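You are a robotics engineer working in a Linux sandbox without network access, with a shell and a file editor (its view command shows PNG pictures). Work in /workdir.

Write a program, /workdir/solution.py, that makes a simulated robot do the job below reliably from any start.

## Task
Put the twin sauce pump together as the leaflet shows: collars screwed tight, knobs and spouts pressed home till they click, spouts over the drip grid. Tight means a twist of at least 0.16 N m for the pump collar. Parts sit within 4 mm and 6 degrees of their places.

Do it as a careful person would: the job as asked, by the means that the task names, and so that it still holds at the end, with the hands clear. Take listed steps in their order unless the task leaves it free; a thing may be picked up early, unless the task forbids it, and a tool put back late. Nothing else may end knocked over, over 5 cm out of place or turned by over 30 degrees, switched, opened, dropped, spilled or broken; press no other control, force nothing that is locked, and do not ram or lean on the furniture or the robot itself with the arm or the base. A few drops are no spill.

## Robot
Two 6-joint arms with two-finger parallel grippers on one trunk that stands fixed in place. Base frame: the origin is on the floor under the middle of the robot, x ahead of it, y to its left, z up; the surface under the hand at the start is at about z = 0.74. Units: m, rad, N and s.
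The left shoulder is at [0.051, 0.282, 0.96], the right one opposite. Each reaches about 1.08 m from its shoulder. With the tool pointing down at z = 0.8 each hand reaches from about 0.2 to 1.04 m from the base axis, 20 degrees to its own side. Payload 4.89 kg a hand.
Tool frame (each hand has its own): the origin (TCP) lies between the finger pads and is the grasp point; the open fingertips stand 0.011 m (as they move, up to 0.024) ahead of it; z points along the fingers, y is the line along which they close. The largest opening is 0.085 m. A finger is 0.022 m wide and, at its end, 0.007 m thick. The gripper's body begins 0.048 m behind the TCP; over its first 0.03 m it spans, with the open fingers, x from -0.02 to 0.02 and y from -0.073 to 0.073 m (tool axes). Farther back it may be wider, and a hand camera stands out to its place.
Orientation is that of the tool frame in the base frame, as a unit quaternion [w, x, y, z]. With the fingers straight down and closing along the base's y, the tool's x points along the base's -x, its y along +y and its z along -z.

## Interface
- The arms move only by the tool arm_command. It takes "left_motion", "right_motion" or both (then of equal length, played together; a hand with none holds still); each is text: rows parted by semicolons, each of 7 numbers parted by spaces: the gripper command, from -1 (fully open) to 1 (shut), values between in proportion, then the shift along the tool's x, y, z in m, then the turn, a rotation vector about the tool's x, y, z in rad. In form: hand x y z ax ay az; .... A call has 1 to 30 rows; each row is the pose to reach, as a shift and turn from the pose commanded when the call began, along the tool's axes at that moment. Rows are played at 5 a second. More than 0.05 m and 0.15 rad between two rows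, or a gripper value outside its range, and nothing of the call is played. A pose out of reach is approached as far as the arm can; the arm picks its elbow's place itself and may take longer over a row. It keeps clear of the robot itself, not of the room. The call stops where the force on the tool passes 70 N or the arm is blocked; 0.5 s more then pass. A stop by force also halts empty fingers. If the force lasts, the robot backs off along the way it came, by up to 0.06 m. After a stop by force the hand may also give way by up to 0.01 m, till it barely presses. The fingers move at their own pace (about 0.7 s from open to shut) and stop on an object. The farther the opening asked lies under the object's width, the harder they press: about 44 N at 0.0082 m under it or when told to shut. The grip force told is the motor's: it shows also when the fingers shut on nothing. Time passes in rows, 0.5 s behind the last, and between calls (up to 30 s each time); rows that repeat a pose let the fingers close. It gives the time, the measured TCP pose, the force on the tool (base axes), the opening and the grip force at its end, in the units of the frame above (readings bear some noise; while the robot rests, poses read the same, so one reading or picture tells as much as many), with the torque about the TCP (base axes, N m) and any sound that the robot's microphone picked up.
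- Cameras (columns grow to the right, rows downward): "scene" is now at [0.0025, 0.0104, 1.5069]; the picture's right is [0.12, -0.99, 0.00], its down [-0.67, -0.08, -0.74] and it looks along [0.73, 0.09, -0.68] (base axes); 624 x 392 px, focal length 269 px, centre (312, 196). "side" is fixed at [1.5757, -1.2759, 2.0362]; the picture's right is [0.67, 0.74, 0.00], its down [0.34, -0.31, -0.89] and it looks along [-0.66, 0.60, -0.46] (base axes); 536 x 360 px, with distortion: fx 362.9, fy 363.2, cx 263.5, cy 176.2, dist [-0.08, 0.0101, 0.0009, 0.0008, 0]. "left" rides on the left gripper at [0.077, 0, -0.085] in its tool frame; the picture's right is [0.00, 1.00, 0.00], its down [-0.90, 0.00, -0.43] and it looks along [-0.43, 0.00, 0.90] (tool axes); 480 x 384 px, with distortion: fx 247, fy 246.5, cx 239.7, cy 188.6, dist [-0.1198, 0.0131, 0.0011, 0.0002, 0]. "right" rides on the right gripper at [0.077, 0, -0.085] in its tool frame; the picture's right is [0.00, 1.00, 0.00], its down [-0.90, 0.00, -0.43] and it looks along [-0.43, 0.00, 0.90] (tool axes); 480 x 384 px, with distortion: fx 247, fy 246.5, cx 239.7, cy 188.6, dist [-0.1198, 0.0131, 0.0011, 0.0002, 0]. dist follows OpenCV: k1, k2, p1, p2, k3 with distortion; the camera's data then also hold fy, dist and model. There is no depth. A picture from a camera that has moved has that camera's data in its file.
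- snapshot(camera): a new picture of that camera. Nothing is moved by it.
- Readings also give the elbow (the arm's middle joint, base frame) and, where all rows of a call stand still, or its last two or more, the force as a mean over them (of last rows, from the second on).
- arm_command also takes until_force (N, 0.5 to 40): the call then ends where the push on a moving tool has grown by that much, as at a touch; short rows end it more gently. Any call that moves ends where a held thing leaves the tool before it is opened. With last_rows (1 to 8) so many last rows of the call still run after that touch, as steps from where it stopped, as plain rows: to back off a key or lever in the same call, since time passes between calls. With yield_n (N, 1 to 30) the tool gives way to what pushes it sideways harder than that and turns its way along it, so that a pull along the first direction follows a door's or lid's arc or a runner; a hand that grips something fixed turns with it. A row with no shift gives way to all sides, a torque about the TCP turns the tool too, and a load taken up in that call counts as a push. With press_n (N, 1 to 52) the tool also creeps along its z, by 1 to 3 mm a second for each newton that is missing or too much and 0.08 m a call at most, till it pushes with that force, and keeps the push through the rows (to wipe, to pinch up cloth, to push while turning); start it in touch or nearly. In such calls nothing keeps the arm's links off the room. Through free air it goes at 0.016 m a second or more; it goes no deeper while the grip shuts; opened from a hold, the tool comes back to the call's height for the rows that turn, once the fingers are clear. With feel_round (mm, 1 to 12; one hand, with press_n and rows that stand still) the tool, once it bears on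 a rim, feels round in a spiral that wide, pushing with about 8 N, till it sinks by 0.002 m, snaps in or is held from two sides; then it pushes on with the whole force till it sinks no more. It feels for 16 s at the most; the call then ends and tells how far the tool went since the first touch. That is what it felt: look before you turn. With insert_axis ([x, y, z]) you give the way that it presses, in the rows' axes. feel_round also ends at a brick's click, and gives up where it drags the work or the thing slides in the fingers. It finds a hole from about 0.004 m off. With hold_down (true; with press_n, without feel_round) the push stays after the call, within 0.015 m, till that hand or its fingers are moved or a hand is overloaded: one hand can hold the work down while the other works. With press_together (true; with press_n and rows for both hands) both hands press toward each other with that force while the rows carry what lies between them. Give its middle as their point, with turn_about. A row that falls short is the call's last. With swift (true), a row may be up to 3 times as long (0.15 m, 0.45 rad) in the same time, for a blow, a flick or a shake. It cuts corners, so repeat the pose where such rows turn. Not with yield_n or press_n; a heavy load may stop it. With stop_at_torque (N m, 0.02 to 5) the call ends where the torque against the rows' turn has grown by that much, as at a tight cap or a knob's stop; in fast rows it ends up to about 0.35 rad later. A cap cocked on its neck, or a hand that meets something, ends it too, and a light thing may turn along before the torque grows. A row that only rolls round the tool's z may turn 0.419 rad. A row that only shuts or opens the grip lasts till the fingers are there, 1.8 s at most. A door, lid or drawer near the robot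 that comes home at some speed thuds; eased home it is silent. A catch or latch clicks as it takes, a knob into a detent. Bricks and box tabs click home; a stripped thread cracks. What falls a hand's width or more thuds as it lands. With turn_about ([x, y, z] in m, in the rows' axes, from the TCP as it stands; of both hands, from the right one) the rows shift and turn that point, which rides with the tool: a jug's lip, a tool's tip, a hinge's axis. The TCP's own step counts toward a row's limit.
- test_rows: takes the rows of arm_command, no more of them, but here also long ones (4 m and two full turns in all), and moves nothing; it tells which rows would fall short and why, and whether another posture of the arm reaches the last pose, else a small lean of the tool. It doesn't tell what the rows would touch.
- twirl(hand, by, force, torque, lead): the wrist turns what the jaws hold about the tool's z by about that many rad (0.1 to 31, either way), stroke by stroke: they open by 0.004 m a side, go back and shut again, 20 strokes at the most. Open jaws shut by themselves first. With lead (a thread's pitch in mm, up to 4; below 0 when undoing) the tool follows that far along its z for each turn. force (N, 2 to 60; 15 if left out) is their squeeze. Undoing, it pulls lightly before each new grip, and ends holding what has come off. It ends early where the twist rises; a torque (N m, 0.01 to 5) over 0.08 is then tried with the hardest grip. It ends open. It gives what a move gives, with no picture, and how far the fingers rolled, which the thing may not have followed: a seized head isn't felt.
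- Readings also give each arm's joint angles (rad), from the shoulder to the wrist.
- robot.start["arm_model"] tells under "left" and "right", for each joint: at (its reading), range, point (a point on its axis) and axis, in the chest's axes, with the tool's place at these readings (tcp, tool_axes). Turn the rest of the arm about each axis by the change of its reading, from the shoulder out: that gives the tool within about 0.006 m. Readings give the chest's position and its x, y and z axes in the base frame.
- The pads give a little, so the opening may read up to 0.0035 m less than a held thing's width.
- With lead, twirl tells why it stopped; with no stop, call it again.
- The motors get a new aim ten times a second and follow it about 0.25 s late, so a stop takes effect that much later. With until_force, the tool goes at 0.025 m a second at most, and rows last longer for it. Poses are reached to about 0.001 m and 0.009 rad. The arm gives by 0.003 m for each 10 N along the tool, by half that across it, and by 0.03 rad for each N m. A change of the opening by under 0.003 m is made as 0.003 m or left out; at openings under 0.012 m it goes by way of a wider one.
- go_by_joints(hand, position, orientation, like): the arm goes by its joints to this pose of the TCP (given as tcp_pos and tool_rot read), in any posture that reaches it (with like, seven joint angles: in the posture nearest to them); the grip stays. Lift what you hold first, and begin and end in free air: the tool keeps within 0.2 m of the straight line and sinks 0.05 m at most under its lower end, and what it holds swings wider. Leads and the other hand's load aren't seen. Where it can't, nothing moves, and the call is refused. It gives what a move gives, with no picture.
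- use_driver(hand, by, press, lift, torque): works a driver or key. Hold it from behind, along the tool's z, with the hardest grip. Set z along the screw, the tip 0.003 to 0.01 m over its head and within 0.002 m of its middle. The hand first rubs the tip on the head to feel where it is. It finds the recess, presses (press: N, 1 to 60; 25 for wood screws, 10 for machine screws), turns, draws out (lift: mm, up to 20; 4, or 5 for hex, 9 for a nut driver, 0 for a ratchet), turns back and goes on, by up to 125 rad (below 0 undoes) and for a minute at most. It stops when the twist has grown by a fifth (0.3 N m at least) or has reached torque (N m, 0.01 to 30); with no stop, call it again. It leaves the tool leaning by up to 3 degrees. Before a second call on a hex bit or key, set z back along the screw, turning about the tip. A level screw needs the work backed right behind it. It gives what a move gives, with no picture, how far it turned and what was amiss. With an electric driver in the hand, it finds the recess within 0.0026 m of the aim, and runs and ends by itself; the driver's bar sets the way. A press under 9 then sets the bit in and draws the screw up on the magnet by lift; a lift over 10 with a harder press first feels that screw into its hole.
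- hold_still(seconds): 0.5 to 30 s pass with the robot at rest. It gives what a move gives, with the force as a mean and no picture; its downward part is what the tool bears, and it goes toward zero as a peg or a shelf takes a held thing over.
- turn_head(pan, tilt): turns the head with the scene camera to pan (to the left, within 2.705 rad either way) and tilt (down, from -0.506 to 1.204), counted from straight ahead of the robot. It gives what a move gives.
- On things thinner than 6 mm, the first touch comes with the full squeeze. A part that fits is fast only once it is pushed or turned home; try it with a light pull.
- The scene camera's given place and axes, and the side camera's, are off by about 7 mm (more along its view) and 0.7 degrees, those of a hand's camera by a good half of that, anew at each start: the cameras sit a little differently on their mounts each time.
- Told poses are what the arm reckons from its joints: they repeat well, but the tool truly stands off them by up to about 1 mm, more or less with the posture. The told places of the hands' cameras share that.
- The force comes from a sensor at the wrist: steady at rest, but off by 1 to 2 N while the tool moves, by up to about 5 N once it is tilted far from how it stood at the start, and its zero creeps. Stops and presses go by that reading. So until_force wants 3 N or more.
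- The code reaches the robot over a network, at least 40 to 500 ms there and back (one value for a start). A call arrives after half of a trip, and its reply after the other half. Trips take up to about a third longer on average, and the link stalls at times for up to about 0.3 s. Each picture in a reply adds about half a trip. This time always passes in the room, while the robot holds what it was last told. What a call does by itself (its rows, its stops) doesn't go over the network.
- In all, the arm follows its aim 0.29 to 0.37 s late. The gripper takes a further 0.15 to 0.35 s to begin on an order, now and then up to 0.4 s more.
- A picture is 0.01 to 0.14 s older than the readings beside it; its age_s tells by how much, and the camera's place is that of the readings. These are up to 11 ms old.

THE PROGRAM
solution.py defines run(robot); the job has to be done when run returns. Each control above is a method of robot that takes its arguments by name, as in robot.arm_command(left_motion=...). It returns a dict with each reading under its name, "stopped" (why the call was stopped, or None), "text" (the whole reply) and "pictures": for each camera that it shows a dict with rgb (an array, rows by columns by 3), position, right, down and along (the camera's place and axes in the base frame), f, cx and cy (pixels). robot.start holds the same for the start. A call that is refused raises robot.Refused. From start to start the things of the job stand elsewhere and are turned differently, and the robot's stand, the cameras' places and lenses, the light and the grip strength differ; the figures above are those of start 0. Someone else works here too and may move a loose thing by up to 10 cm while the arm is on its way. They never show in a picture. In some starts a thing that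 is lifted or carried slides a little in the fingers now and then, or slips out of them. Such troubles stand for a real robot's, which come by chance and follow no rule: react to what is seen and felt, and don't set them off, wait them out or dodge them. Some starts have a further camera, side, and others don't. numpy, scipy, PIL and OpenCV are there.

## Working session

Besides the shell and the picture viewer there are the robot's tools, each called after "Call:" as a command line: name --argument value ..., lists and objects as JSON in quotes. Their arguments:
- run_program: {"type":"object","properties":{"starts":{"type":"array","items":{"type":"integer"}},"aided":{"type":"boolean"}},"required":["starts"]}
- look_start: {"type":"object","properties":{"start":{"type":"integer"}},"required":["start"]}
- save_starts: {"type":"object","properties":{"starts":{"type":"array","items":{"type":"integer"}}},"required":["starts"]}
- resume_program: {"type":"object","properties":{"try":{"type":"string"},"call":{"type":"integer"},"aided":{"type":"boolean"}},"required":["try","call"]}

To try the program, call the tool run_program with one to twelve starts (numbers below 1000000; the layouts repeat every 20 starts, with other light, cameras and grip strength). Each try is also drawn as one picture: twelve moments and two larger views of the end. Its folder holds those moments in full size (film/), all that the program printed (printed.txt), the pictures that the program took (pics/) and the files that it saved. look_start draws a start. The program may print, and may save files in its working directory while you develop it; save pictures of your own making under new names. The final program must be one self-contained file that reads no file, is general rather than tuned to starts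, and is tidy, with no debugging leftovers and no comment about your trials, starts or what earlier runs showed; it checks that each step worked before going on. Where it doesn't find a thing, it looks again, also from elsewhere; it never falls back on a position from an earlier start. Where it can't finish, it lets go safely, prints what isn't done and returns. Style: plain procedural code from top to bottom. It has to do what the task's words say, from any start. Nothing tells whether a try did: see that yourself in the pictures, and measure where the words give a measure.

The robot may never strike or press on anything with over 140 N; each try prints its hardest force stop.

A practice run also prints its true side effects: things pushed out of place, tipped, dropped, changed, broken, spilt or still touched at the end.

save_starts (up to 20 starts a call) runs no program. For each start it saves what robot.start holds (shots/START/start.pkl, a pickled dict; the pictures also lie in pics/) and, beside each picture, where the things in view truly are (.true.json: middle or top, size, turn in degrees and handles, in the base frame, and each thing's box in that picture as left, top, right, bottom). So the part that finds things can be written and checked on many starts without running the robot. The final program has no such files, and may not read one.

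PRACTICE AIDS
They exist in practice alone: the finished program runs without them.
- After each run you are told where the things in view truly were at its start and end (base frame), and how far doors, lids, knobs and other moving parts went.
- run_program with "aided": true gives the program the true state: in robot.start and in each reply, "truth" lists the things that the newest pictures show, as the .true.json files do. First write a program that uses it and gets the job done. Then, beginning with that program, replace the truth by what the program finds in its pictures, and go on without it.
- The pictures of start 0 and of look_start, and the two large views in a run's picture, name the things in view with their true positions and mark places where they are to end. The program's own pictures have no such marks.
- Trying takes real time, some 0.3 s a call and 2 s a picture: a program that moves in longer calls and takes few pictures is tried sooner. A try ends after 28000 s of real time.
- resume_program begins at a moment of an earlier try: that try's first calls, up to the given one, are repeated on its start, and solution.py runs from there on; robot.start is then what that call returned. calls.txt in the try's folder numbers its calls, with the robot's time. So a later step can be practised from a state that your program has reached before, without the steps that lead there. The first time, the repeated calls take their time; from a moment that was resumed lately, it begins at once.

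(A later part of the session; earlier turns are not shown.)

```bash
cd /workdir; ls; ls dev; cat mk.sh; cat dev/vis.py
```

```text
dev
mk.sh
pics
runs
shots
show.py
show2.py
solution.py
start0
base.py
bundle.py
cal12.npy
cam.py
dbg.py
e1.py
e10.py
e11.py
e2.py
e3.py
e4.py
e5.py
e6.py
e7.py
e8.py
e9.py
fit.py
kin.py
m1.py
m2.py
m3.py
m4.py
m5.py
meas.py
mot.py
old
ref.pk
shapes.py
sheet.py
t1.py
t2.py
t3.py
t4.py
t5.py
t6.py
t7.py
vis.py
x12.py
xdev.py
cd /workdir/dev; cat vis.py shapes.py fit.py mot.py xdev.py "$@" > ../solution.py
import numpy as np, cv2
from scipy.spatial.transform import Rotation as Rot

MM = 0.001
UP = np.array([0.0, 0.0, 1.0])
MOUNT = {'left': np.zeros(6), 'right': np.zeros(6), 'scene': np.zeros(6)}


def turn(vector):
    return Rot.from_rotvec(vector).as_matrix()


def tip_ahead(opening):
    """How far the fingertips stand ahead of the TCP at this opening."""
    return np.sqrt(0.0575 ** 2 - (opening / 2 - 0.0055) ** 2) - 0.033


def tool_pose(reply, hand):
    w, x, y, z = reply[hand + '_tool_rot']
    return np.array(reply[hand + '_tcp_pos']), Rot.from_quat([x, y, z, w]).as_matrix()


def make_view(pic, camera, reply):
    view = dict(camera=camera, rgb=pic['rgb'], image=cv2.GaussianBlur(pic['rgb'].astype(np.float32), (0, 0), 0.7),
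                place=np.array(pic['position'], float), axes=np.array([pic['right'], pic['down'], pic['along']], float),
                focal=np.array([pic['f'], pic.get('fy', pic['f'])]), centre=np.array([pic['cx'], pic['cy']]) - 0.5,
                dist=np.array(pic.get('dist', np.zeros(5)), float), open=np.ones(pic['rgb'].shape[:2], np.float32), maps={})
    if camera != 'scene':
        view['tool'], view['opening'] = tool_pose(reply, camera), reply[camera + '_opening']
    return view


def camera_pose(view, mount=None):
    mount = MOUNT[view['camera']] if mount is None else mount
    return view['place'] + mount[:3] @ view['axes'], turn(-mount[3:]) @ view['axes']


def project(view, points, mount=None):
    place, axes = camera_pose(view, mount)
    q = (points - place) @ axes.T
    depth = np.maximum(q[..., 2], 0.01)
    x, y = np.clip(q[..., 0] / depth, -3, 3), np.clip(q[..., 1] / depth, -3, 3)
    k1, k2, p1, p2, _ = view['dist']
    r2 = x * x + y * y
    gain = 1 + k1 * r2 + k2 * r2 * r2
    bent = np.stack([x * gain + 2 * p1 * x * y + p2 * (r2 + 2 * x * x), y * gain + p1 * (r2 + 2 * y * y) + 2 * p2 * x * y], -1)
    return bent * view['focal'] + view['centre']


def sample(image, pixels):
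    flat = pixels.reshape(-1, pixels.shape[-2], 2).astype(np.float32)
    values = cv2.remap(image, flat, None, cv2.INTER_LINEAR, borderMode=cv2.BORDER_REPLICATE)
    return values.reshape(pixels.shape[:-1] + image.shape[2:])


def in_sight(view, points):
    """Which points lie in the picture and are not behind the camera's own gripper or a thing marked by hide."""
    pixels = project(view, points)
    rows, columns = view['image'].shape[:2]
    seen = (pixels > 3).all(-1) & (pixels < [columns - 4, rows - 4]).all(-1) & (sample(view['open'], pixels) > 0.5)
    if 'tool' in view:
        tcp, axes = view['tool']
        eye, local = (camera_pose(view)[0] - tcp) @ axes, (points - tcp) @ axes
        half, tip = view['opening'] / 2, tip_ahead(view['opening'])
        for x in (-0.012, -0.004, 0.004, 0.0125, 0.02):
            share = (eye[0] - x) / np.maximum(eye[0] - local[..., 0], 1e-6)
            y, z = (eye[k] + share * (local[..., k] - eye[k]) for k in (1, 2))
            back = tip + 0.0015 - z
            finger = (x < 0.015) & (back > 0) & (abs(y) > half - 0.0015) & (abs(y) < half + 0.010 + 0.35 * back)
            links = (back > 0.036) & (abs(y) < 0.08) & ((abs(y) > half - 0.0015 - 0.85 * (back - 0.036)) | (z < -0.045))
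            seen &= ~((share < 1) & (finger | links))
    return seen


def outline(shape, eye):
    """Points and tangents (part frame) of the shape's edges as they show from the eye."""
    points, tangents = [np.zeros((0, 3))], [np.zeros((0, 3))]
    eye = eye / MM
    for kind, *size in shape:
        if kind == 'circle':
            centre, radius, part = np.array(size[0], float), size[1], size[2]
            angle = np.linspace(0, 2 * np.pi, int(np.clip(radius * 3, 24, 56)), endpoint=False)
            out = np.c_[np.cos(angle), np.sin(angle), 0 * angle]
            p, t = centre + radius * out, np.cross(UP, out)
            facing = ((eye - p) * out).sum(1) / np.linalg.norm(eye - p, axis=1)
            keep = {'all': facing > -2, 'near': facing > 0.03, 'far': facing < -0.03}[part]
            p, t = p[keep], t[keep]
        elif kind == 'ball':
            centre, radius = np.array(size[0], float), size[1]
            distance = np.linalg.norm(eye - centre)
            sight = (eye - centre) / distance
            a = np.cross(sight, [0.36, 0.93, 0])
            a /= np.linalg.norm(a)
            angle = np.linspace(0, 2 * np.pi, 40, endpoint=False)[:, None]
            out = np.cos(angle) * a + np.sin(angle) * np.cross(sight, a)
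            p = centre + radius * (out * np.sqrt(1 - (radius / distance) ** 2) + sight * radius / distance)
            t = np.cross(sight, out)
        else:
            a, b = np.array(size[0], float), np.array(size[1], float)
            length = np.linalg.norm(b - a)
            way, count = (b - a) / length, int(np.clip(length / 2.5, 3, 30))
            p = a + (np.arange(count)[:, None] + 0.5) / count * (b - a)
            if kind == 'tube':
                sight = eye - a - ((eye - a) @ way) * way
                distance = max(np.linalg.norm(sight), 1.01 * size[2])
                lean = size[2] / distance
                side = size[2] * np.sqrt(1 - lean ** 2) * np.cross(way, sight / distance)
                p = np.r_[p + side, p - side] + sight * lean ** 2
            elif len(size) > 2 and (eye - a) @ np.array(size[2]) <= 0:
                continue
            t = np.tile(way, (len(p), 1))
        points.append(p)
        tangents.append(t)
    return np.concatenate(points) * MM, np.concatenate(tangents)


def hull_points(thing):
    """Points that span the thing, in the base frame."""
    points = [outline(thing['shape'], eye)[0] for eye in np.array([[1, 0, 1], [-1, 0, 1], [0, 1, 1], [0, -1, 1]])]
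    return thing['place'] + np.concatenate(points) @ thing['axes'].T


def hide(view, things):
    """The same view with these things blanked out."""
    blank = np.zeros(view['open'].shape, np.uint8)
    for thing in things:
        cv2.fillConvexPoly(blank, cv2.convexHull(np.round(project(view, hull_points(thing))).astype(np.int32)), 1)
    return dict(view, open=view['open'] * (cv2.dilate(blank, np.ones((5, 5))) == 0))


def edge_samples(view, shape, place, axes):
    """The shape's visible edge points (part frame), their pixels and their normals in the picture."""
    points, tangents = outline(shape, (camera_pose(view)[0] - place) @ axes)
    if len(points) == 0:
        return points, np.zeros((0, 2)), np.zeros((0, 2))
    world = place + points @ axes.T
    pixels = project(view, world)
    along = project(view, world + MM * tangents @ axes.T) - pixels
    along /= np.linalg.norm(along, axis=1, keepdims=True) + 1e-9
    seen = in_sight(view, world)
    return points[seen], pixels[seen], np.c_[along[:, 1], -along[:, 0]][seen]


def find_edges(view, pixels, normals, reach):
    """Offset (pixels) and weight of the nearest clear edge along each normal."""
    steps = np.arange(-reach - 1, reach + 1.01, 0.5)
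    line = pixels[:, None] + steps[None, :, None] * normals[:, None]
    aside = np.c_[-normals[:, 1], normals[:, 0]][:, None]
    colours = sum(sample(view['image'], line + k * aside) for k in (-1, 0, 1)) / 3
    slope = np.linalg.norm(colours[:, 2:] - colours[:, :-2], axis=2)
    steps = steps[1:-1]
    strength = slope / (slope + 14)
    peak = (slope[:, 1:-1] >= slope[:, :-2]) & (slope[:, 1:-1] > slope[:, 2:])
    merit = peak * strength[:, 1:-1] * np.exp(-0.5 * (steps[1:-1] / reach) ** 2)
    row, best = np.arange(len(pixels)), merit.argmax(1) + 1
    a, b, c = slope[row, best - 1], slope[row, best], slope[row, best + 1]
    offset = steps[best] + 0.25 * np.clip((a - c) / np.minimum(a - 2 * b + c, -1e-6), -1, 1)
    return offset, strength[row, best] * (merit.max(1) > 0) * (b > 3)
```

```bash
cd /workdir; cat dev/shapes.py; cat dev/fit.py
```

```text
def circle(z, radius, part='all', at=(0, 0)):
    return [('circle', (*at, z), radius, part)]


def wall(low, high, radius, at=(0, 0)):
    return [('tube', (*at, low), (*at, high), radius)]


def lines(*corners, facing=None):
    return [('line', a, b) + ((facing,) if facing else ()) for a, b in zip(corners, corners[1:])]


def rectangle(x0, x1, y0, y1, z):
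    return lines((x0, y0, z), (x1, y0, z), (x1, y1, z), (x0, y1, z), (x0, y0, z))


def box(x, y, top):
    """The outer edges of a box: the top on its far sides, the foot on its near sides."""
    edges = []
    for (a, b), out in ((((x, -y), (x, y)), (1, 0)), (((-x, -y), (-x, y)), (-1, 0)), (((-x, y), (x, y)), (0, 1)), (((-x, -y), (x, -y)), (0, -1))):
        edges += lines((*a, 0.5), (*b, 0.5), facing=(*out, 0)) + lines((*a, top), (*b, top), facing=(-out[0], -out[1], 0))
    return edges


def pipe(radius, *corners):
    return [('tube', a, b, radius) for a, b in zip(corners, corners[1:])]


# Edges of the parts in mm, from the middle of the foot; x points away from the station's front.
SHAPES = {
    'pan': box(27.7, 99.7, 19.7),
    'grid': rectangle(-23.5, 23.5, -95, 95, 12) + rectangle(-11, 11, -5.8, 5.8, 32),
    'cylinder': circle(88, 22.2) + circle(88, 17) + circle(0, 18.5, 'near') + wall(0, 50, 18.5),
    'ball': [('ball', (0, 0, 12), 7.3)],
    'spring': circle(44, 14, 'far') + circle(1, 14, 'near') + wall(2, 43, 14),
    'plunger': circle(16, 14.7, 'far') + circle(0, 14.7, 'near') + wall(0, 16, 14.7) + wall(28, 93, 5.9) + circle(95, 4.9),
    'collar': circle(16, 27.9) + circle(0, 27.9, 'near') + wall(0, 16, 27.9),
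    'ring': circle(14, 11.8) + circle(0, 11.8, 'near') + wall(0, 14, 11.8),
    'knob': circle(24, 15.1) + circle(19.4, 18.9) + circle(11.4, 18.9, 'near') + wall(11.4, 19.4, 18.9),
    'sign': lines((-2, 24.7, 12), (-2, 24.7, 42), (-2, -24.7, 42), (-2, -24.7, 12)) + lines((2, 24.7, 42), (2, -24.7, 42)),
    'spout': pipe(5.7, (0, 0, 38), (0, 0, 65), (-4, 0, 72.5), (-11, 0, 76), (-49, 0, 76), (-56, 0, 72.5), (-60, 0, 65), (-60, 0, 55)) + circle(55, 5.7, 'near', (-60, 0)),
}
# The colour of each part and where on it that colour shows.
PAINTS = {
    'pan': ('black', rectangle(-18, 18, -88, 88, 18)),
    'grid': ('metal', rectangle(-22, 22, -92, 92, 12)),
    'cylinder': ('white', circle(88, 19.8) + circle(12, 17, 'near') + circle(45, 17, 'near')),
    'ball': ('metal', [('ball', (0, 0, 12), 4.5)]),
    'spring': ('metal', circle(44, 13) + circle(2, 13, 'near')),
    'plunger': ('white', circle(16, 11.5, 'near')),
    'collar': ('black', circle(16, 13) + circle(16, 24)),
    'ring': ('green', circle(14, 9.5)),
    'knob': ('sauce', circle(24, 6) + circle(20, 16)),
    'sign': ('sauce', lines((0, -22, 40), (0, 22, 40)) + lines((0, -22, 34), (0, 22, 34))),
    'spout': ('metal', lines((-10, 0, 77), (-52, 0, 77))),
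}
SAUCE = {'left': 'red', 'right': 'yellow'}
SIDE = {'left': 1, 'right': -1}
NECK, SOCKET, SLOT, LEDGE = 50, -8, 96.4, -68
BODY = lines((105, 130, 134.5), (-25, 130, 134.5), (-25, -130, 134.5), (105, -130, 134.5))
BODY += lines((-30, 129.5, 13), (-105, 129.5, 13), (-105, -129.5, 13), (-30, -129.5, 13))
FRAME = lines((-97, 101.6, 19.5), (-39, 101.6, 19.5), (-39, -101.6, 19.5), (-97, -101.6, 19.5))
BORES = []
for y in (65, -65):
    BODY += lines((-25.4, y - 37.7, 88.4), (-25.4, y + 37.7, 88.4), (-25.4, y + 37.7, 111.1), (-25.4, y - 37.7, 111.1), (-25.4, y - 37.7, 88.4), facing=(-1, 0, 0))
    BODY += wall(137, 148, 10.3, (SOCKET, y)) + circle(134.5, 10.3, 'near', (SOCKET, y)) + circle(150.3, 10.3, 'all', (SOCKET, y))
    BODY += rectangle(SLOT - 2.3, SLOT + 2.3, y - 25.8, y + 25.8, 146)
    BORES += circle(147, 19.2, 'all', (NECK, y))
LABELS = [(SAUCE[hand], rectangle(-25.4, -25.4, 65 * side - 33, 65 * side + 33, z)[1:2]) for hand, side in SIDE.items() for z in (91, 108.5)]


def freedom(shift=(0, 0, 0), twist=(0, 0, 0), axes=np.eye(3), lever=np.zeros(3)):
    """The ways a thing may move in a fit, each scaled by its expected size; turns are about a point 'lever' off it."""
    ways = [np.r_[size * axis, 0, 0, 0] for size, axis in zip(shift, axes.T) if size]
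    ways += [size * np.r_[np.cross(lever, axis), axis] for size, axis in zip(twist, axes.T) if size]
    return np.array(ways).reshape(-1, 6)


def refine(views, things, reaches=(5, 3, 2, 1.5, 1.5), with_mount=False):
    """Move the things (and the camera's mount) until their outlines lie on the pictures' edges."""
    camera = views[0]['camera']
    spread = np.array([0.004] * 3 + [0.008] * 3)
    first = np.cumsum([0] + [len(thing['free']) for thing in things])
    state = np.r_[np.zeros(first[-1]), MOUNT[camera] / spread if with_mount else []]
    for reach in reaches:
        slopes, misses, weights = [np.zeros((0, len(state)))], [np.zeros(0)], [np.zeros(0)]
        for k, thing in enumerate(things):
            hits = [np.zeros(0)]
            for view in views:
                points, pixels, normals = edge_samples(view, thing['shape'], thing['place'], thing['axes'])
                if len(points) < 4:
                    continue
                offset, weight = find_edges(view, pixels, normals, reach)
                arm = points @ thing['axes'].T
                world = thing['place'] + arm
                across = lambda moved: ((moved - pixels) * normals).sum(1) / 1e-5
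                by_shift = np.stack([across(project(view, world + 1e-5 * e)) for e in np.eye(3)], 1)
                slope = np.zeros((len(points), len(state)))
                slope[:, first[k]:first[k + 1]] = np.c_[by_shift, np.cross(arm, by_shift)] @ thing['free'].T
                if with_mount:
                    slope[:, -6:] = np.stack([across(project(view, world, MOUNT[camera] + 1e-5 * e)) for e in np.eye(6)], 1) * spread
                slopes.append(slope)
                misses.append(offset)
                weights.append(weight)
                hits.append(weight * np.exp(-0.5 * (offset / 0.7) ** 2))
            hits = np.concatenate(hits)
            thing['count'], thing['match'] = len(hits), hits.sum() / max(len(hits), 12)
        slope, miss, weight = np.concatenate(slopes), np.concatenate(misses), np.concatenate(weights)
        step = np.zeros(len(state))
        for width in (1.0, 0.6, 0.4, 0.25, 0.25, 0.25):
            trust = (weight / 0.6) ** 2 / (1 + ((miss - slope @ step) / (width * reach)) ** 2) ** 2
            step = np.linalg.solve(slope.T @ (slope * trust[:, None]) + np.eye(len(state)), slope.T @ (miss * trust) - state)
        state += step
        for k, thing in enumerate(things):
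            change = step[first[k]:first[k + 1]] @ thing['free']
            thing['place'], thing['axes'] = thing['place'] + change[:3], turn(change[3:]) @ thing['axes']
        if with_mount:
            MOUNT[camera] = state[-6:] * spread


def edge_field(view, blur):
    """Products of the colour gradients, scaled so that faint and strong edges count much alike."""
    if blur not in view['maps']:
        image = cv2.GaussianBlur(view['rgb'].astype(np.float32), (0, 0), blur)
        gx, gy = (cv2.Sobel(image, -1, *order, scale=(0.5 + blur / 2) / 8) for order in ((1, 0), (0, 1)))
        xx, xy, yy = (gx * gx).sum(2), (gx * gy).sum(2), (gy * gy).sum(2)
        size = np.sqrt(xx + yy) + 1e-3
        view['maps'][blur] = np.dstack([xx - yy, 2 * xy]) / (size * (size + 12))[..., None]
    return view['maps'][blur]


def colour_map(view, colour):
    """How surely each pixel has this colour, once the picture's colour cast is taken out."""
    if colour not in view['maps']:
        logs = np.log(view['image'] + 8)
        tint, bright = logs[..., ::2] - logs[..., 1:2], view['image'].mean(2)
        for width in (0.3, 0.15, 0.1):
            some = tint[::4, ::4]
            tint = tint - np.median(some[np.linalg.norm(some, axis=2) < width], axis=0)
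        red, blue = tint[..., 0], tint[..., 1]
        over = lambda value, low, high: np.clip((value - low) / (high - low), 0, 1).astype(np.float32)
        grey = over(np.hypot(red, blue), 0.35, 0.15)
        view['maps'].update(red=over(red, 0.25, 0.55), yellow=over(-blue, 0.2, 0.4) * over(red, -0.15, 0),
                            green=over(-red, 0.15, 0.3) * over(-blue, 0.05, 0.2), blue=over(blue - red, 0.3, 0.5) * over(blue, 0.05, 0.15),
                            black=grey * over(bright, 100, 65), white=grey * over(bright, 70, 115), metal=grey * over(bright, 35, 70))
    return view['maps'][colour]


def rate(views, thing, changes, step):
    """Edge and colour agreement of the thing after each of the changes (rows of shift and turn), some 'step' apart."""
    sums, counts = np.zeros((2, len(changes))), np.zeros(2)
    turns = turn(changes[:, 3:]).transpose(0, 2, 1)
    for view in views:
        pitch = step * view['focal'][0] / np.linalg.norm(thing['place'] - view['place'])
        for colour, shape in [(None, thing['shape'])] + thing['paint']:
            points, _, normals = edge_samples(view, shape, thing['place'], thing['axes'])
            if len(points) == 0:
                continue
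            every = len(points) // (30 if colour else 90) + 1
            pixels = project(view, thing['place'] + changes[:, None, :3] + points[::every] @ thing['axes'].T @ turns)
            if colour:
                values = sample(colour_map(view, colour), pixels)
            else:
                nx, ny = normals[::every].T
                values = (sample(edge_field(view, np.clip(round(pitch * 1.2) / 2, 1, 3)), pixels) * np.c_[nx * nx - ny * ny, 2 * nx * ny]).sum(2)
            sums[int(bool(colour))] += (values * sample(view['open'], pixels)).mean(1) * len(points)
            counts[int(bool(colour))] += len(points)
    return sums / np.maximum(counts, [25, 8])[:, None]


def spots(views, thing, ways, most):
    """The best few poses on a grid about the thing's pose; each way is a step (shift and turn) and a count."""
    steps = np.array([step for step, _ in ways])
    grid = np.stack(np.meshgrid(*[np.arange(-count, count + 1) for _, count in ways], indexing='ij'), -1).reshape(-1, len(ways))
    edges, paint = rate(views, thing, grid @ steps, np.linalg.norm(steps[0, :3]))
    scores, found = (edges + 0.1) * (paint + 0.1), []
    while len(found) < most and scores.max() > -1:
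        best = scores.argmax()
        change = grid[best] @ steps
        found.append(dict(thing, place=thing['place'] + change[:3], axes=turn(change[3:]) @ thing['axes'], score=scores[best]))
        scores[abs(grid - grid[best]).max(1) <= 1] = -2
    return found


def best_fit(views, guesses):
    """Refine each guess and return the one whose edges and colours agree best with the pictures."""
    for guess in guesses:
        refine(views, [guess], (3, 2, 1.5, 1.5))
        paint = rate(views, guess, np.zeros((1, 6)), 0)[1, 0] if guess['paint'] else 1
        guess['score'] = guess['match'] * paint
    return max(guesses, key=lambda guess: guess['score'])


def on_table(span, step, swing=0.0, swing_step=0.04):
    count = int(np.ceil(span / step))
    return [(step * np.eye(6)[0], count), (step * np.eye(6)[1], count), (swing_step * np.eye(6)[5], int(np.ceil(swing / swing_step)))]


def locate(views, thing, span, swing=0.0):
    """Search for the thing on its level, up to 'span' from its pose and turned by up to 'swing'."""
    if span <= 0.02:
        return best_fit(views, spots(views, thing, on_table(span, max(span / 8, 0.001), swing, 0.02), 3))
    offsets = 0.044 * np.arange(-np.ceil(span / 0.044 - 0.5), np.ceil(span / 0.044 - 0.5) + 1)
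    tiles = [dict(thing, place=thing['place'] + [x, y, 0]) for x in offsets for y in offsets]
    guesses = [spot for tile in tiles for spot in spots(views, tile, on_table(0.02, 0.004, swing, 0.06), 1)]
    guesses.sort(key=lambda guess: -guess['score'])
    return best_fit(views, [spot for guess in guesses[:6] for spot in spots(views, guess, on_table(0.006, 0.0015, min(swing, 0.04), 0.02), 1)])
```

```bash
cd /workdir; cat dev/mot.py; cat dev/xdev.py; cat dev/dbg.py
```

```text
DOWN = np.diag([-1.0, 1.0, -1.0])
STATE = {'opening': {'left': 0.085, 'right': 0.085}, 'aim': {}}


def call(control, **arguments):
    STATE['reply'] = getattr(STATE['robot'], control)(**arguments)
    return STATE['reply']


def reading(hand, name):
    return np.array(STATE['reply'][hand + '_' + name])


def where(hand):
    return tool_pose(STATE['reply'], hand)


def aimed(hand):
    """The tool axes last commanded; the measured ones where a stop has made them uncertain."""
    measured = where(hand)[1]
    if hand not in STATE['aim'] or Rot.from_matrix(STATE['aim'][hand].T @ measured).magnitude() > 0.04:
        STATE['aim'][hand] = measured
    return STATE['aim'][hand]


def pointing(yaw=0.0, lean=0.0):
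    """Tool axes with the fingers down, turned by yaw and leaning their tips away from the camera."""
    return turn(yaw * UP) @ turn([0, -lean, 0]) @ DOWN


def yaw_of(axes):
    return np.arctan2(-axes[0, 1], axes[1, 1])


def stretch(hand, place, axes):
    """Distance from shoulder to wrist that this tool pose needs; the arm is straight at 0.817 m."""
    base = np.array(STATE['robot'].start['arm_model'][hand]['point'][0]) + STATE['robot'].start['chest position']
    wrist = place - 0.242 * axes[:, 2] - base
    out = np.sqrt(max(wrist[0] ** 2 + wrist[1] ** 2 - 0.127 ** 2, 1e-6))
    heading = np.arctan2(wrist[1], wrist[0]) + SIDE[hand] * np.arctan2(0.127, out)
    ahead = np.array([np.cos(heading), np.sin(heading), 0])
    link = np.cross(axes[:, 2], np.cross(UP, ahead))
    link /= np.linalg.norm(link)
    return np.hypot(out - 0.1 * link @ ahead, wrist[2] - 0.1 * link[2])


def lean_to_reach(hand, places, yaw, least=0.0, most=1.1):
    """The smallest lean with which the hand reaches all these places, or None."""
    for lean in np.arange(least, most + 0.01, 0.05):
        if all(stretch(hand, place, pointing(yaw, lean)) < 0.806 for place in places):
            return lean
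    return None


def play(rows, **options):
    """Play rows of shifts and turns, given per hand in base axes."""
    motions, aims = {}, {}
    for hand, steps in rows.items():
        axes, steps = aimed(hand), np.array(steps, float)
        grip = np.clip(1 - 2 * STATE['opening'][hand] / 0.085, -1, 1)
        local = np.c_[steps[:, :3] @ axes, steps[:, 3:] @ axes]
        motions[hand + '_motion'] = '; '.join(' '.join(f'{value:.5f}' for value in (grip, *row)) for row in local)
        aims[hand] = turn(steps[-1, 3:]) @ axes
    reply = call('arm_command', **motions, **options)
    for hand, axes in aims.items():
        turned = np.any(np.abs(np.array(rows[hand])[:, 3:]) > 0.01)
        STATE['aim'][hand] = where(hand)[1] if reply['stopped'] and turned else axes
    return reply


def move_hands(goals, stride=0.035, rest=0, **options):
    """Straight moves that start and end softly; goals holds a place and axes (None: as they are) per hand."""
    for _ in range(6):
        ways = {}
        for hand, (place, axes) in goals.items():
            shift = np.zeros(3) if place is None else place - where(hand)[0]
            twist = np.zeros(3) if axes is None else Rot.from_matrix(axes @ aimed(hand).T).as_rotvec()
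            ways[hand] = np.r_[shift, twist]
        count = int(np.ceil(max(max(np.linalg.norm(way[:3]) / stride, np.linalg.norm(way[3:]) / 0.13, 1) for way in ways.values())))
        paces = np.ones(count) if count < 3 else np.r_[0.35, 0.7, np.ones(count - 2), 0.7, 0.35]
        shares = np.r_[np.cumsum(paces) / paces.sum(), np.ones(rest)]
        reply = play({hand: shares[:30, None] * way for hand, way in ways.items()}, **options)
        if len(shares) <= 30 or reply['stopped']:
            break
    return reply


def move(hand, place=None, axes=None, **options):
    return move_hands({hand: (place, axes)}, **options)


def shift(hand, by, stride=0.01, rest=0, **options):
    """Shift the commanded pose, whatever pushes on the tool."""
    count = int(np.clip(np.ceil(np.linalg.norm(by) / stride), 1, 30 - rest))
    shares = np.r_[np.arange(1, count + 1) / count, np.ones(rest)]
    return play({hand: shares[:, None] * np.r_[by, 0, 0, 0]}, **options)


def settle(hand, goal, point=np.zeros(3), within=0.0003):
    """Take out what is left of the arm's error, for a point that rides with the tool."""
    for gain in (1, 0.9, 0.7, 0.6, 0.6):
        here, axes = where(hand)
        miss = goal - here - axes @ point
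        if np.linalg.norm(miss * [1, 1, 0.4]) < within:
            break
        shift(hand, gain * miss)


def set_jaws(hand, opening):
    STATE['opening'][hand] = opening
    play({hand: np.zeros((2, 6))})
    return float(reading(hand, 'opening'))

import pickle, re
N = [0]
def look(hand, tag=''):
    reply = STATE['robot'].snapshot(camera=hand)
    N[0] += 1
    name = f'v{N[0]:03d}'
    pickle.dump(dict(pic=reply['pictures'][hand], cam=hand, tag=tag, mount={k: v.copy() for k, v in MOUNT.items()}, truth=reply.get('truth'), r={k: v for k, v in STATE['reply'].items() if k not in ('pictures', 'truth')}), open(name + '.pkl', 'wb'))
    cv2.imwrite(name + '.png', reply['pictures'][hand]['rgb'][..., ::-1])
    STATE['truth'] = reply.get('truth')
    return make_view(reply['pictures'][hand], hand, STATE['reply'])
def say(tag, hand):
    r = STATE['reply']
    extra = [l for l in r['text'].split('\n') if not re.match(r'(time_s|left|right|chest|head)', l)]
    print(tag, np.round(reading(hand, 'tcp_pos') / MM, 1), 'F', reading(hand, 'force'), 'T', reading(hand, 'wrist_torque'), 'o', r[hand + '_opening'], 'g', r[hand + '_finger_force'], r['stopped'] or '', extra or '')
def truth(name, near):
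    c = [t for t in STATE['truth'] if name in t['name'].split()]
    t = min(c, key=lambda t: np.linalg.norm(np.array(t['centre'][:2]) - near[:2]))
    return np.r_[t['centre'][:2], t['foot_top_z'][0]], turn(UP * np.radians(t['yaw'] + 90))
def show(tag, t):
    print(tag, np.round(t['place'] / MM, 1), np.round(np.degrees(Rot.from_matrix(t['axes']).as_rotvec()), 2), 'match', round(t['match'], 2), t['count'])
import sys,pickle,glob,time
from PIL import Image
for f in ('vis','shapes','fit'): exec(open(f'/workdir/dev/{f}.py').read())
def lv(n,d,usemount=True):
    if isinstance(d,int): d=glob.glob(f'/workdir/runs/{d:03d}_*')[0]
    if isinstance(n,int): n=f'v{n:03d}'
    D=pickle.load(open(f'{d}/{n}.pkl','rb')); v=make_view(D['pic'],D.get('cam','left'),D['r']); v['D']=D
    if usemount and 'mount' in D: MOUNT.update(D['mount'])
    return v
def show(tag, t):
    print(tag, np.round(t['place'] / MM, 1), np.round(np.degrees(Rot.from_matrix(t['axes']).as_rotvec()), 2), 'match', round(t['match'], 2), t['count'])
def overlay(v,items,size=400,pad=12,full=False):
    items=[(t['shape'],t['place'],t['axes']) if isinstance(t,dict) else t for t in items]
    px=np.concatenate([edge_samples(v,*it)[1] for it in items]+[np.zeros((0,2))])
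    if full or len(px)==0: c=np.array([240,192]); half=240
    else: c=(px.min(0)+px.max(0))/2; half=(px.max(0)-px.min(0)).max()/2+pad
    s=size/(2*half); M=np.array([[-s,0,size/2+s*c[0]],[0,-s,size/2+s*c[1]]])
    im=cv2.warpAffine(v['rgb'],M,(size,size),flags=cv2.INTER_CUBIC)
    for p in px@M[:,:2].T+M[:,2]: cv2.circle(im,(int(p[0]*8),int(p[1]*8)),7,(0,255,0),-1,cv2.LINE_AA,3)
    return im[size//10:-size//10] if full else im
def grid(ims,cols,name='a'):
    ims=list(ims)
    while len(ims)%cols: ims.append(ims[0]*0)
    Image.fromarray(np.vstack([np.hstack(ims[i:i+cols]) for i in range(0,len(ims),cols)])).save(f'/workdir/pics/{name}.png')
def plane(v,o,a,b,na,nb,res=0.2,tick=10):
    A,B=np.meshgrid(np.arange(*na,res),np.arange(nb[1],nb[0],-res)); P=np.array(o)+MM*(A[...,None]*a+B[...,None]*b)
    im=np.ascontiguousarray(cv2.remap(v['rgb'],project(v,P).astype(np.float32),None,cv2.INTER_CUBIC))
    for t in np.arange(np.ceil(na[0]/tick),na[1]/tick)*tick:
        X=int((t-na[0])/res); im[:,X]=im[:,X]*0.7+[0,76,0]; cv2.putText(im,f'{t:.0f}',(X+2,12),0,0.35,(255,255,0))
    for t in np.arange(np.ceil(nb[0]/tick),nb[1]/tick)*tick:
        Y=min(int((nb[1]-t)/res),len(im)-1); im[Y]=im[Y]*0.7+[0,76,0]; cv2.putText(im,f'{t:.0f}',(2,Y-2),0,0.35,(255,255,0))
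    return im
def pack(ims,W=1600,name='a'):
    x=y=h=0; out=np.zeros((3000,W,3),np.uint8)
    for im in ims:
        if x+im.shape[1]>W: x=0;y+=h+4;h=0
        out[y:y+im.shape[0],x:x+im.shape[1]]=im; x+=im.shape[1]+4; h=max(h,im.shape[0])
    Image.fromarray(out[:y+h]).save(f'/workdir/pics/{name}.png')
DS=[f'/workdir/runs/015_start{s}' for s in (0,2,3,7,10,13,16,17,25,34)]
def up(v,s=1):
    im=np.ascontiguousarray(v['rgb'][::-1,::-1])
    return im if s==1 else cv2.resize(im,None,fx=s,fy=s,interpolation=cv2.INTER_AREA)
OFF = dict(pan=(-225, 0), grid=(-225, 0), cylinder=(0, 85), ball=(-160, 0), spring=(-80, 85), plunger=(0, 0), collar=(-80, 0), ring=(-160, 85), knob=(-102.5, -85), sign=(-160, -85), spout=(10, -85))
def true_parts(d,hand):
    T=pickle.load(open(d+'/truth0.pk','rb')); sg=1 if hand=='left' else -1
    ts=[t for t in T if t['name'].split()[-1] in OFF and t['centre'][1]*sg>0.1]
    A=np.array([OFF[t['name'].split()[-1]] for t in ts])*MM; B=np.array([t['centre'][:2] for t in ts])
    a,b=(A-A.mean(0))@[1,1j],(B-B.mean(0))@[1,1j]; R=turn(UP*np.angle((b*a.conj()).sum()))
    return {n:(np.r_[B.mean(0),0.744]+R@np.r_[np.array(o)*MM-A.mean(0),0],R) for n,o in OFF.items() if n!=('grid' if sg>0 else 'pan')}
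def true_station(d):
    t=[t for t in pickle.load(open(d+'/truth0.pk','rb')) if 'station' in t['name']][0]
    return np.r_[t['centre'][:2],0.74],turn(UP*np.radians(t['yaw']+90))
import os
REF=pickle.load(open('/workdir/dev/ref.pk','rb')) if os.path.exists('/workdir/dev/ref.pk') else {}
def dv(n,d):
    v=lv(n,d,False); MOUNT[v['camera']]=REF[d,v['camera']].copy(); return v
```

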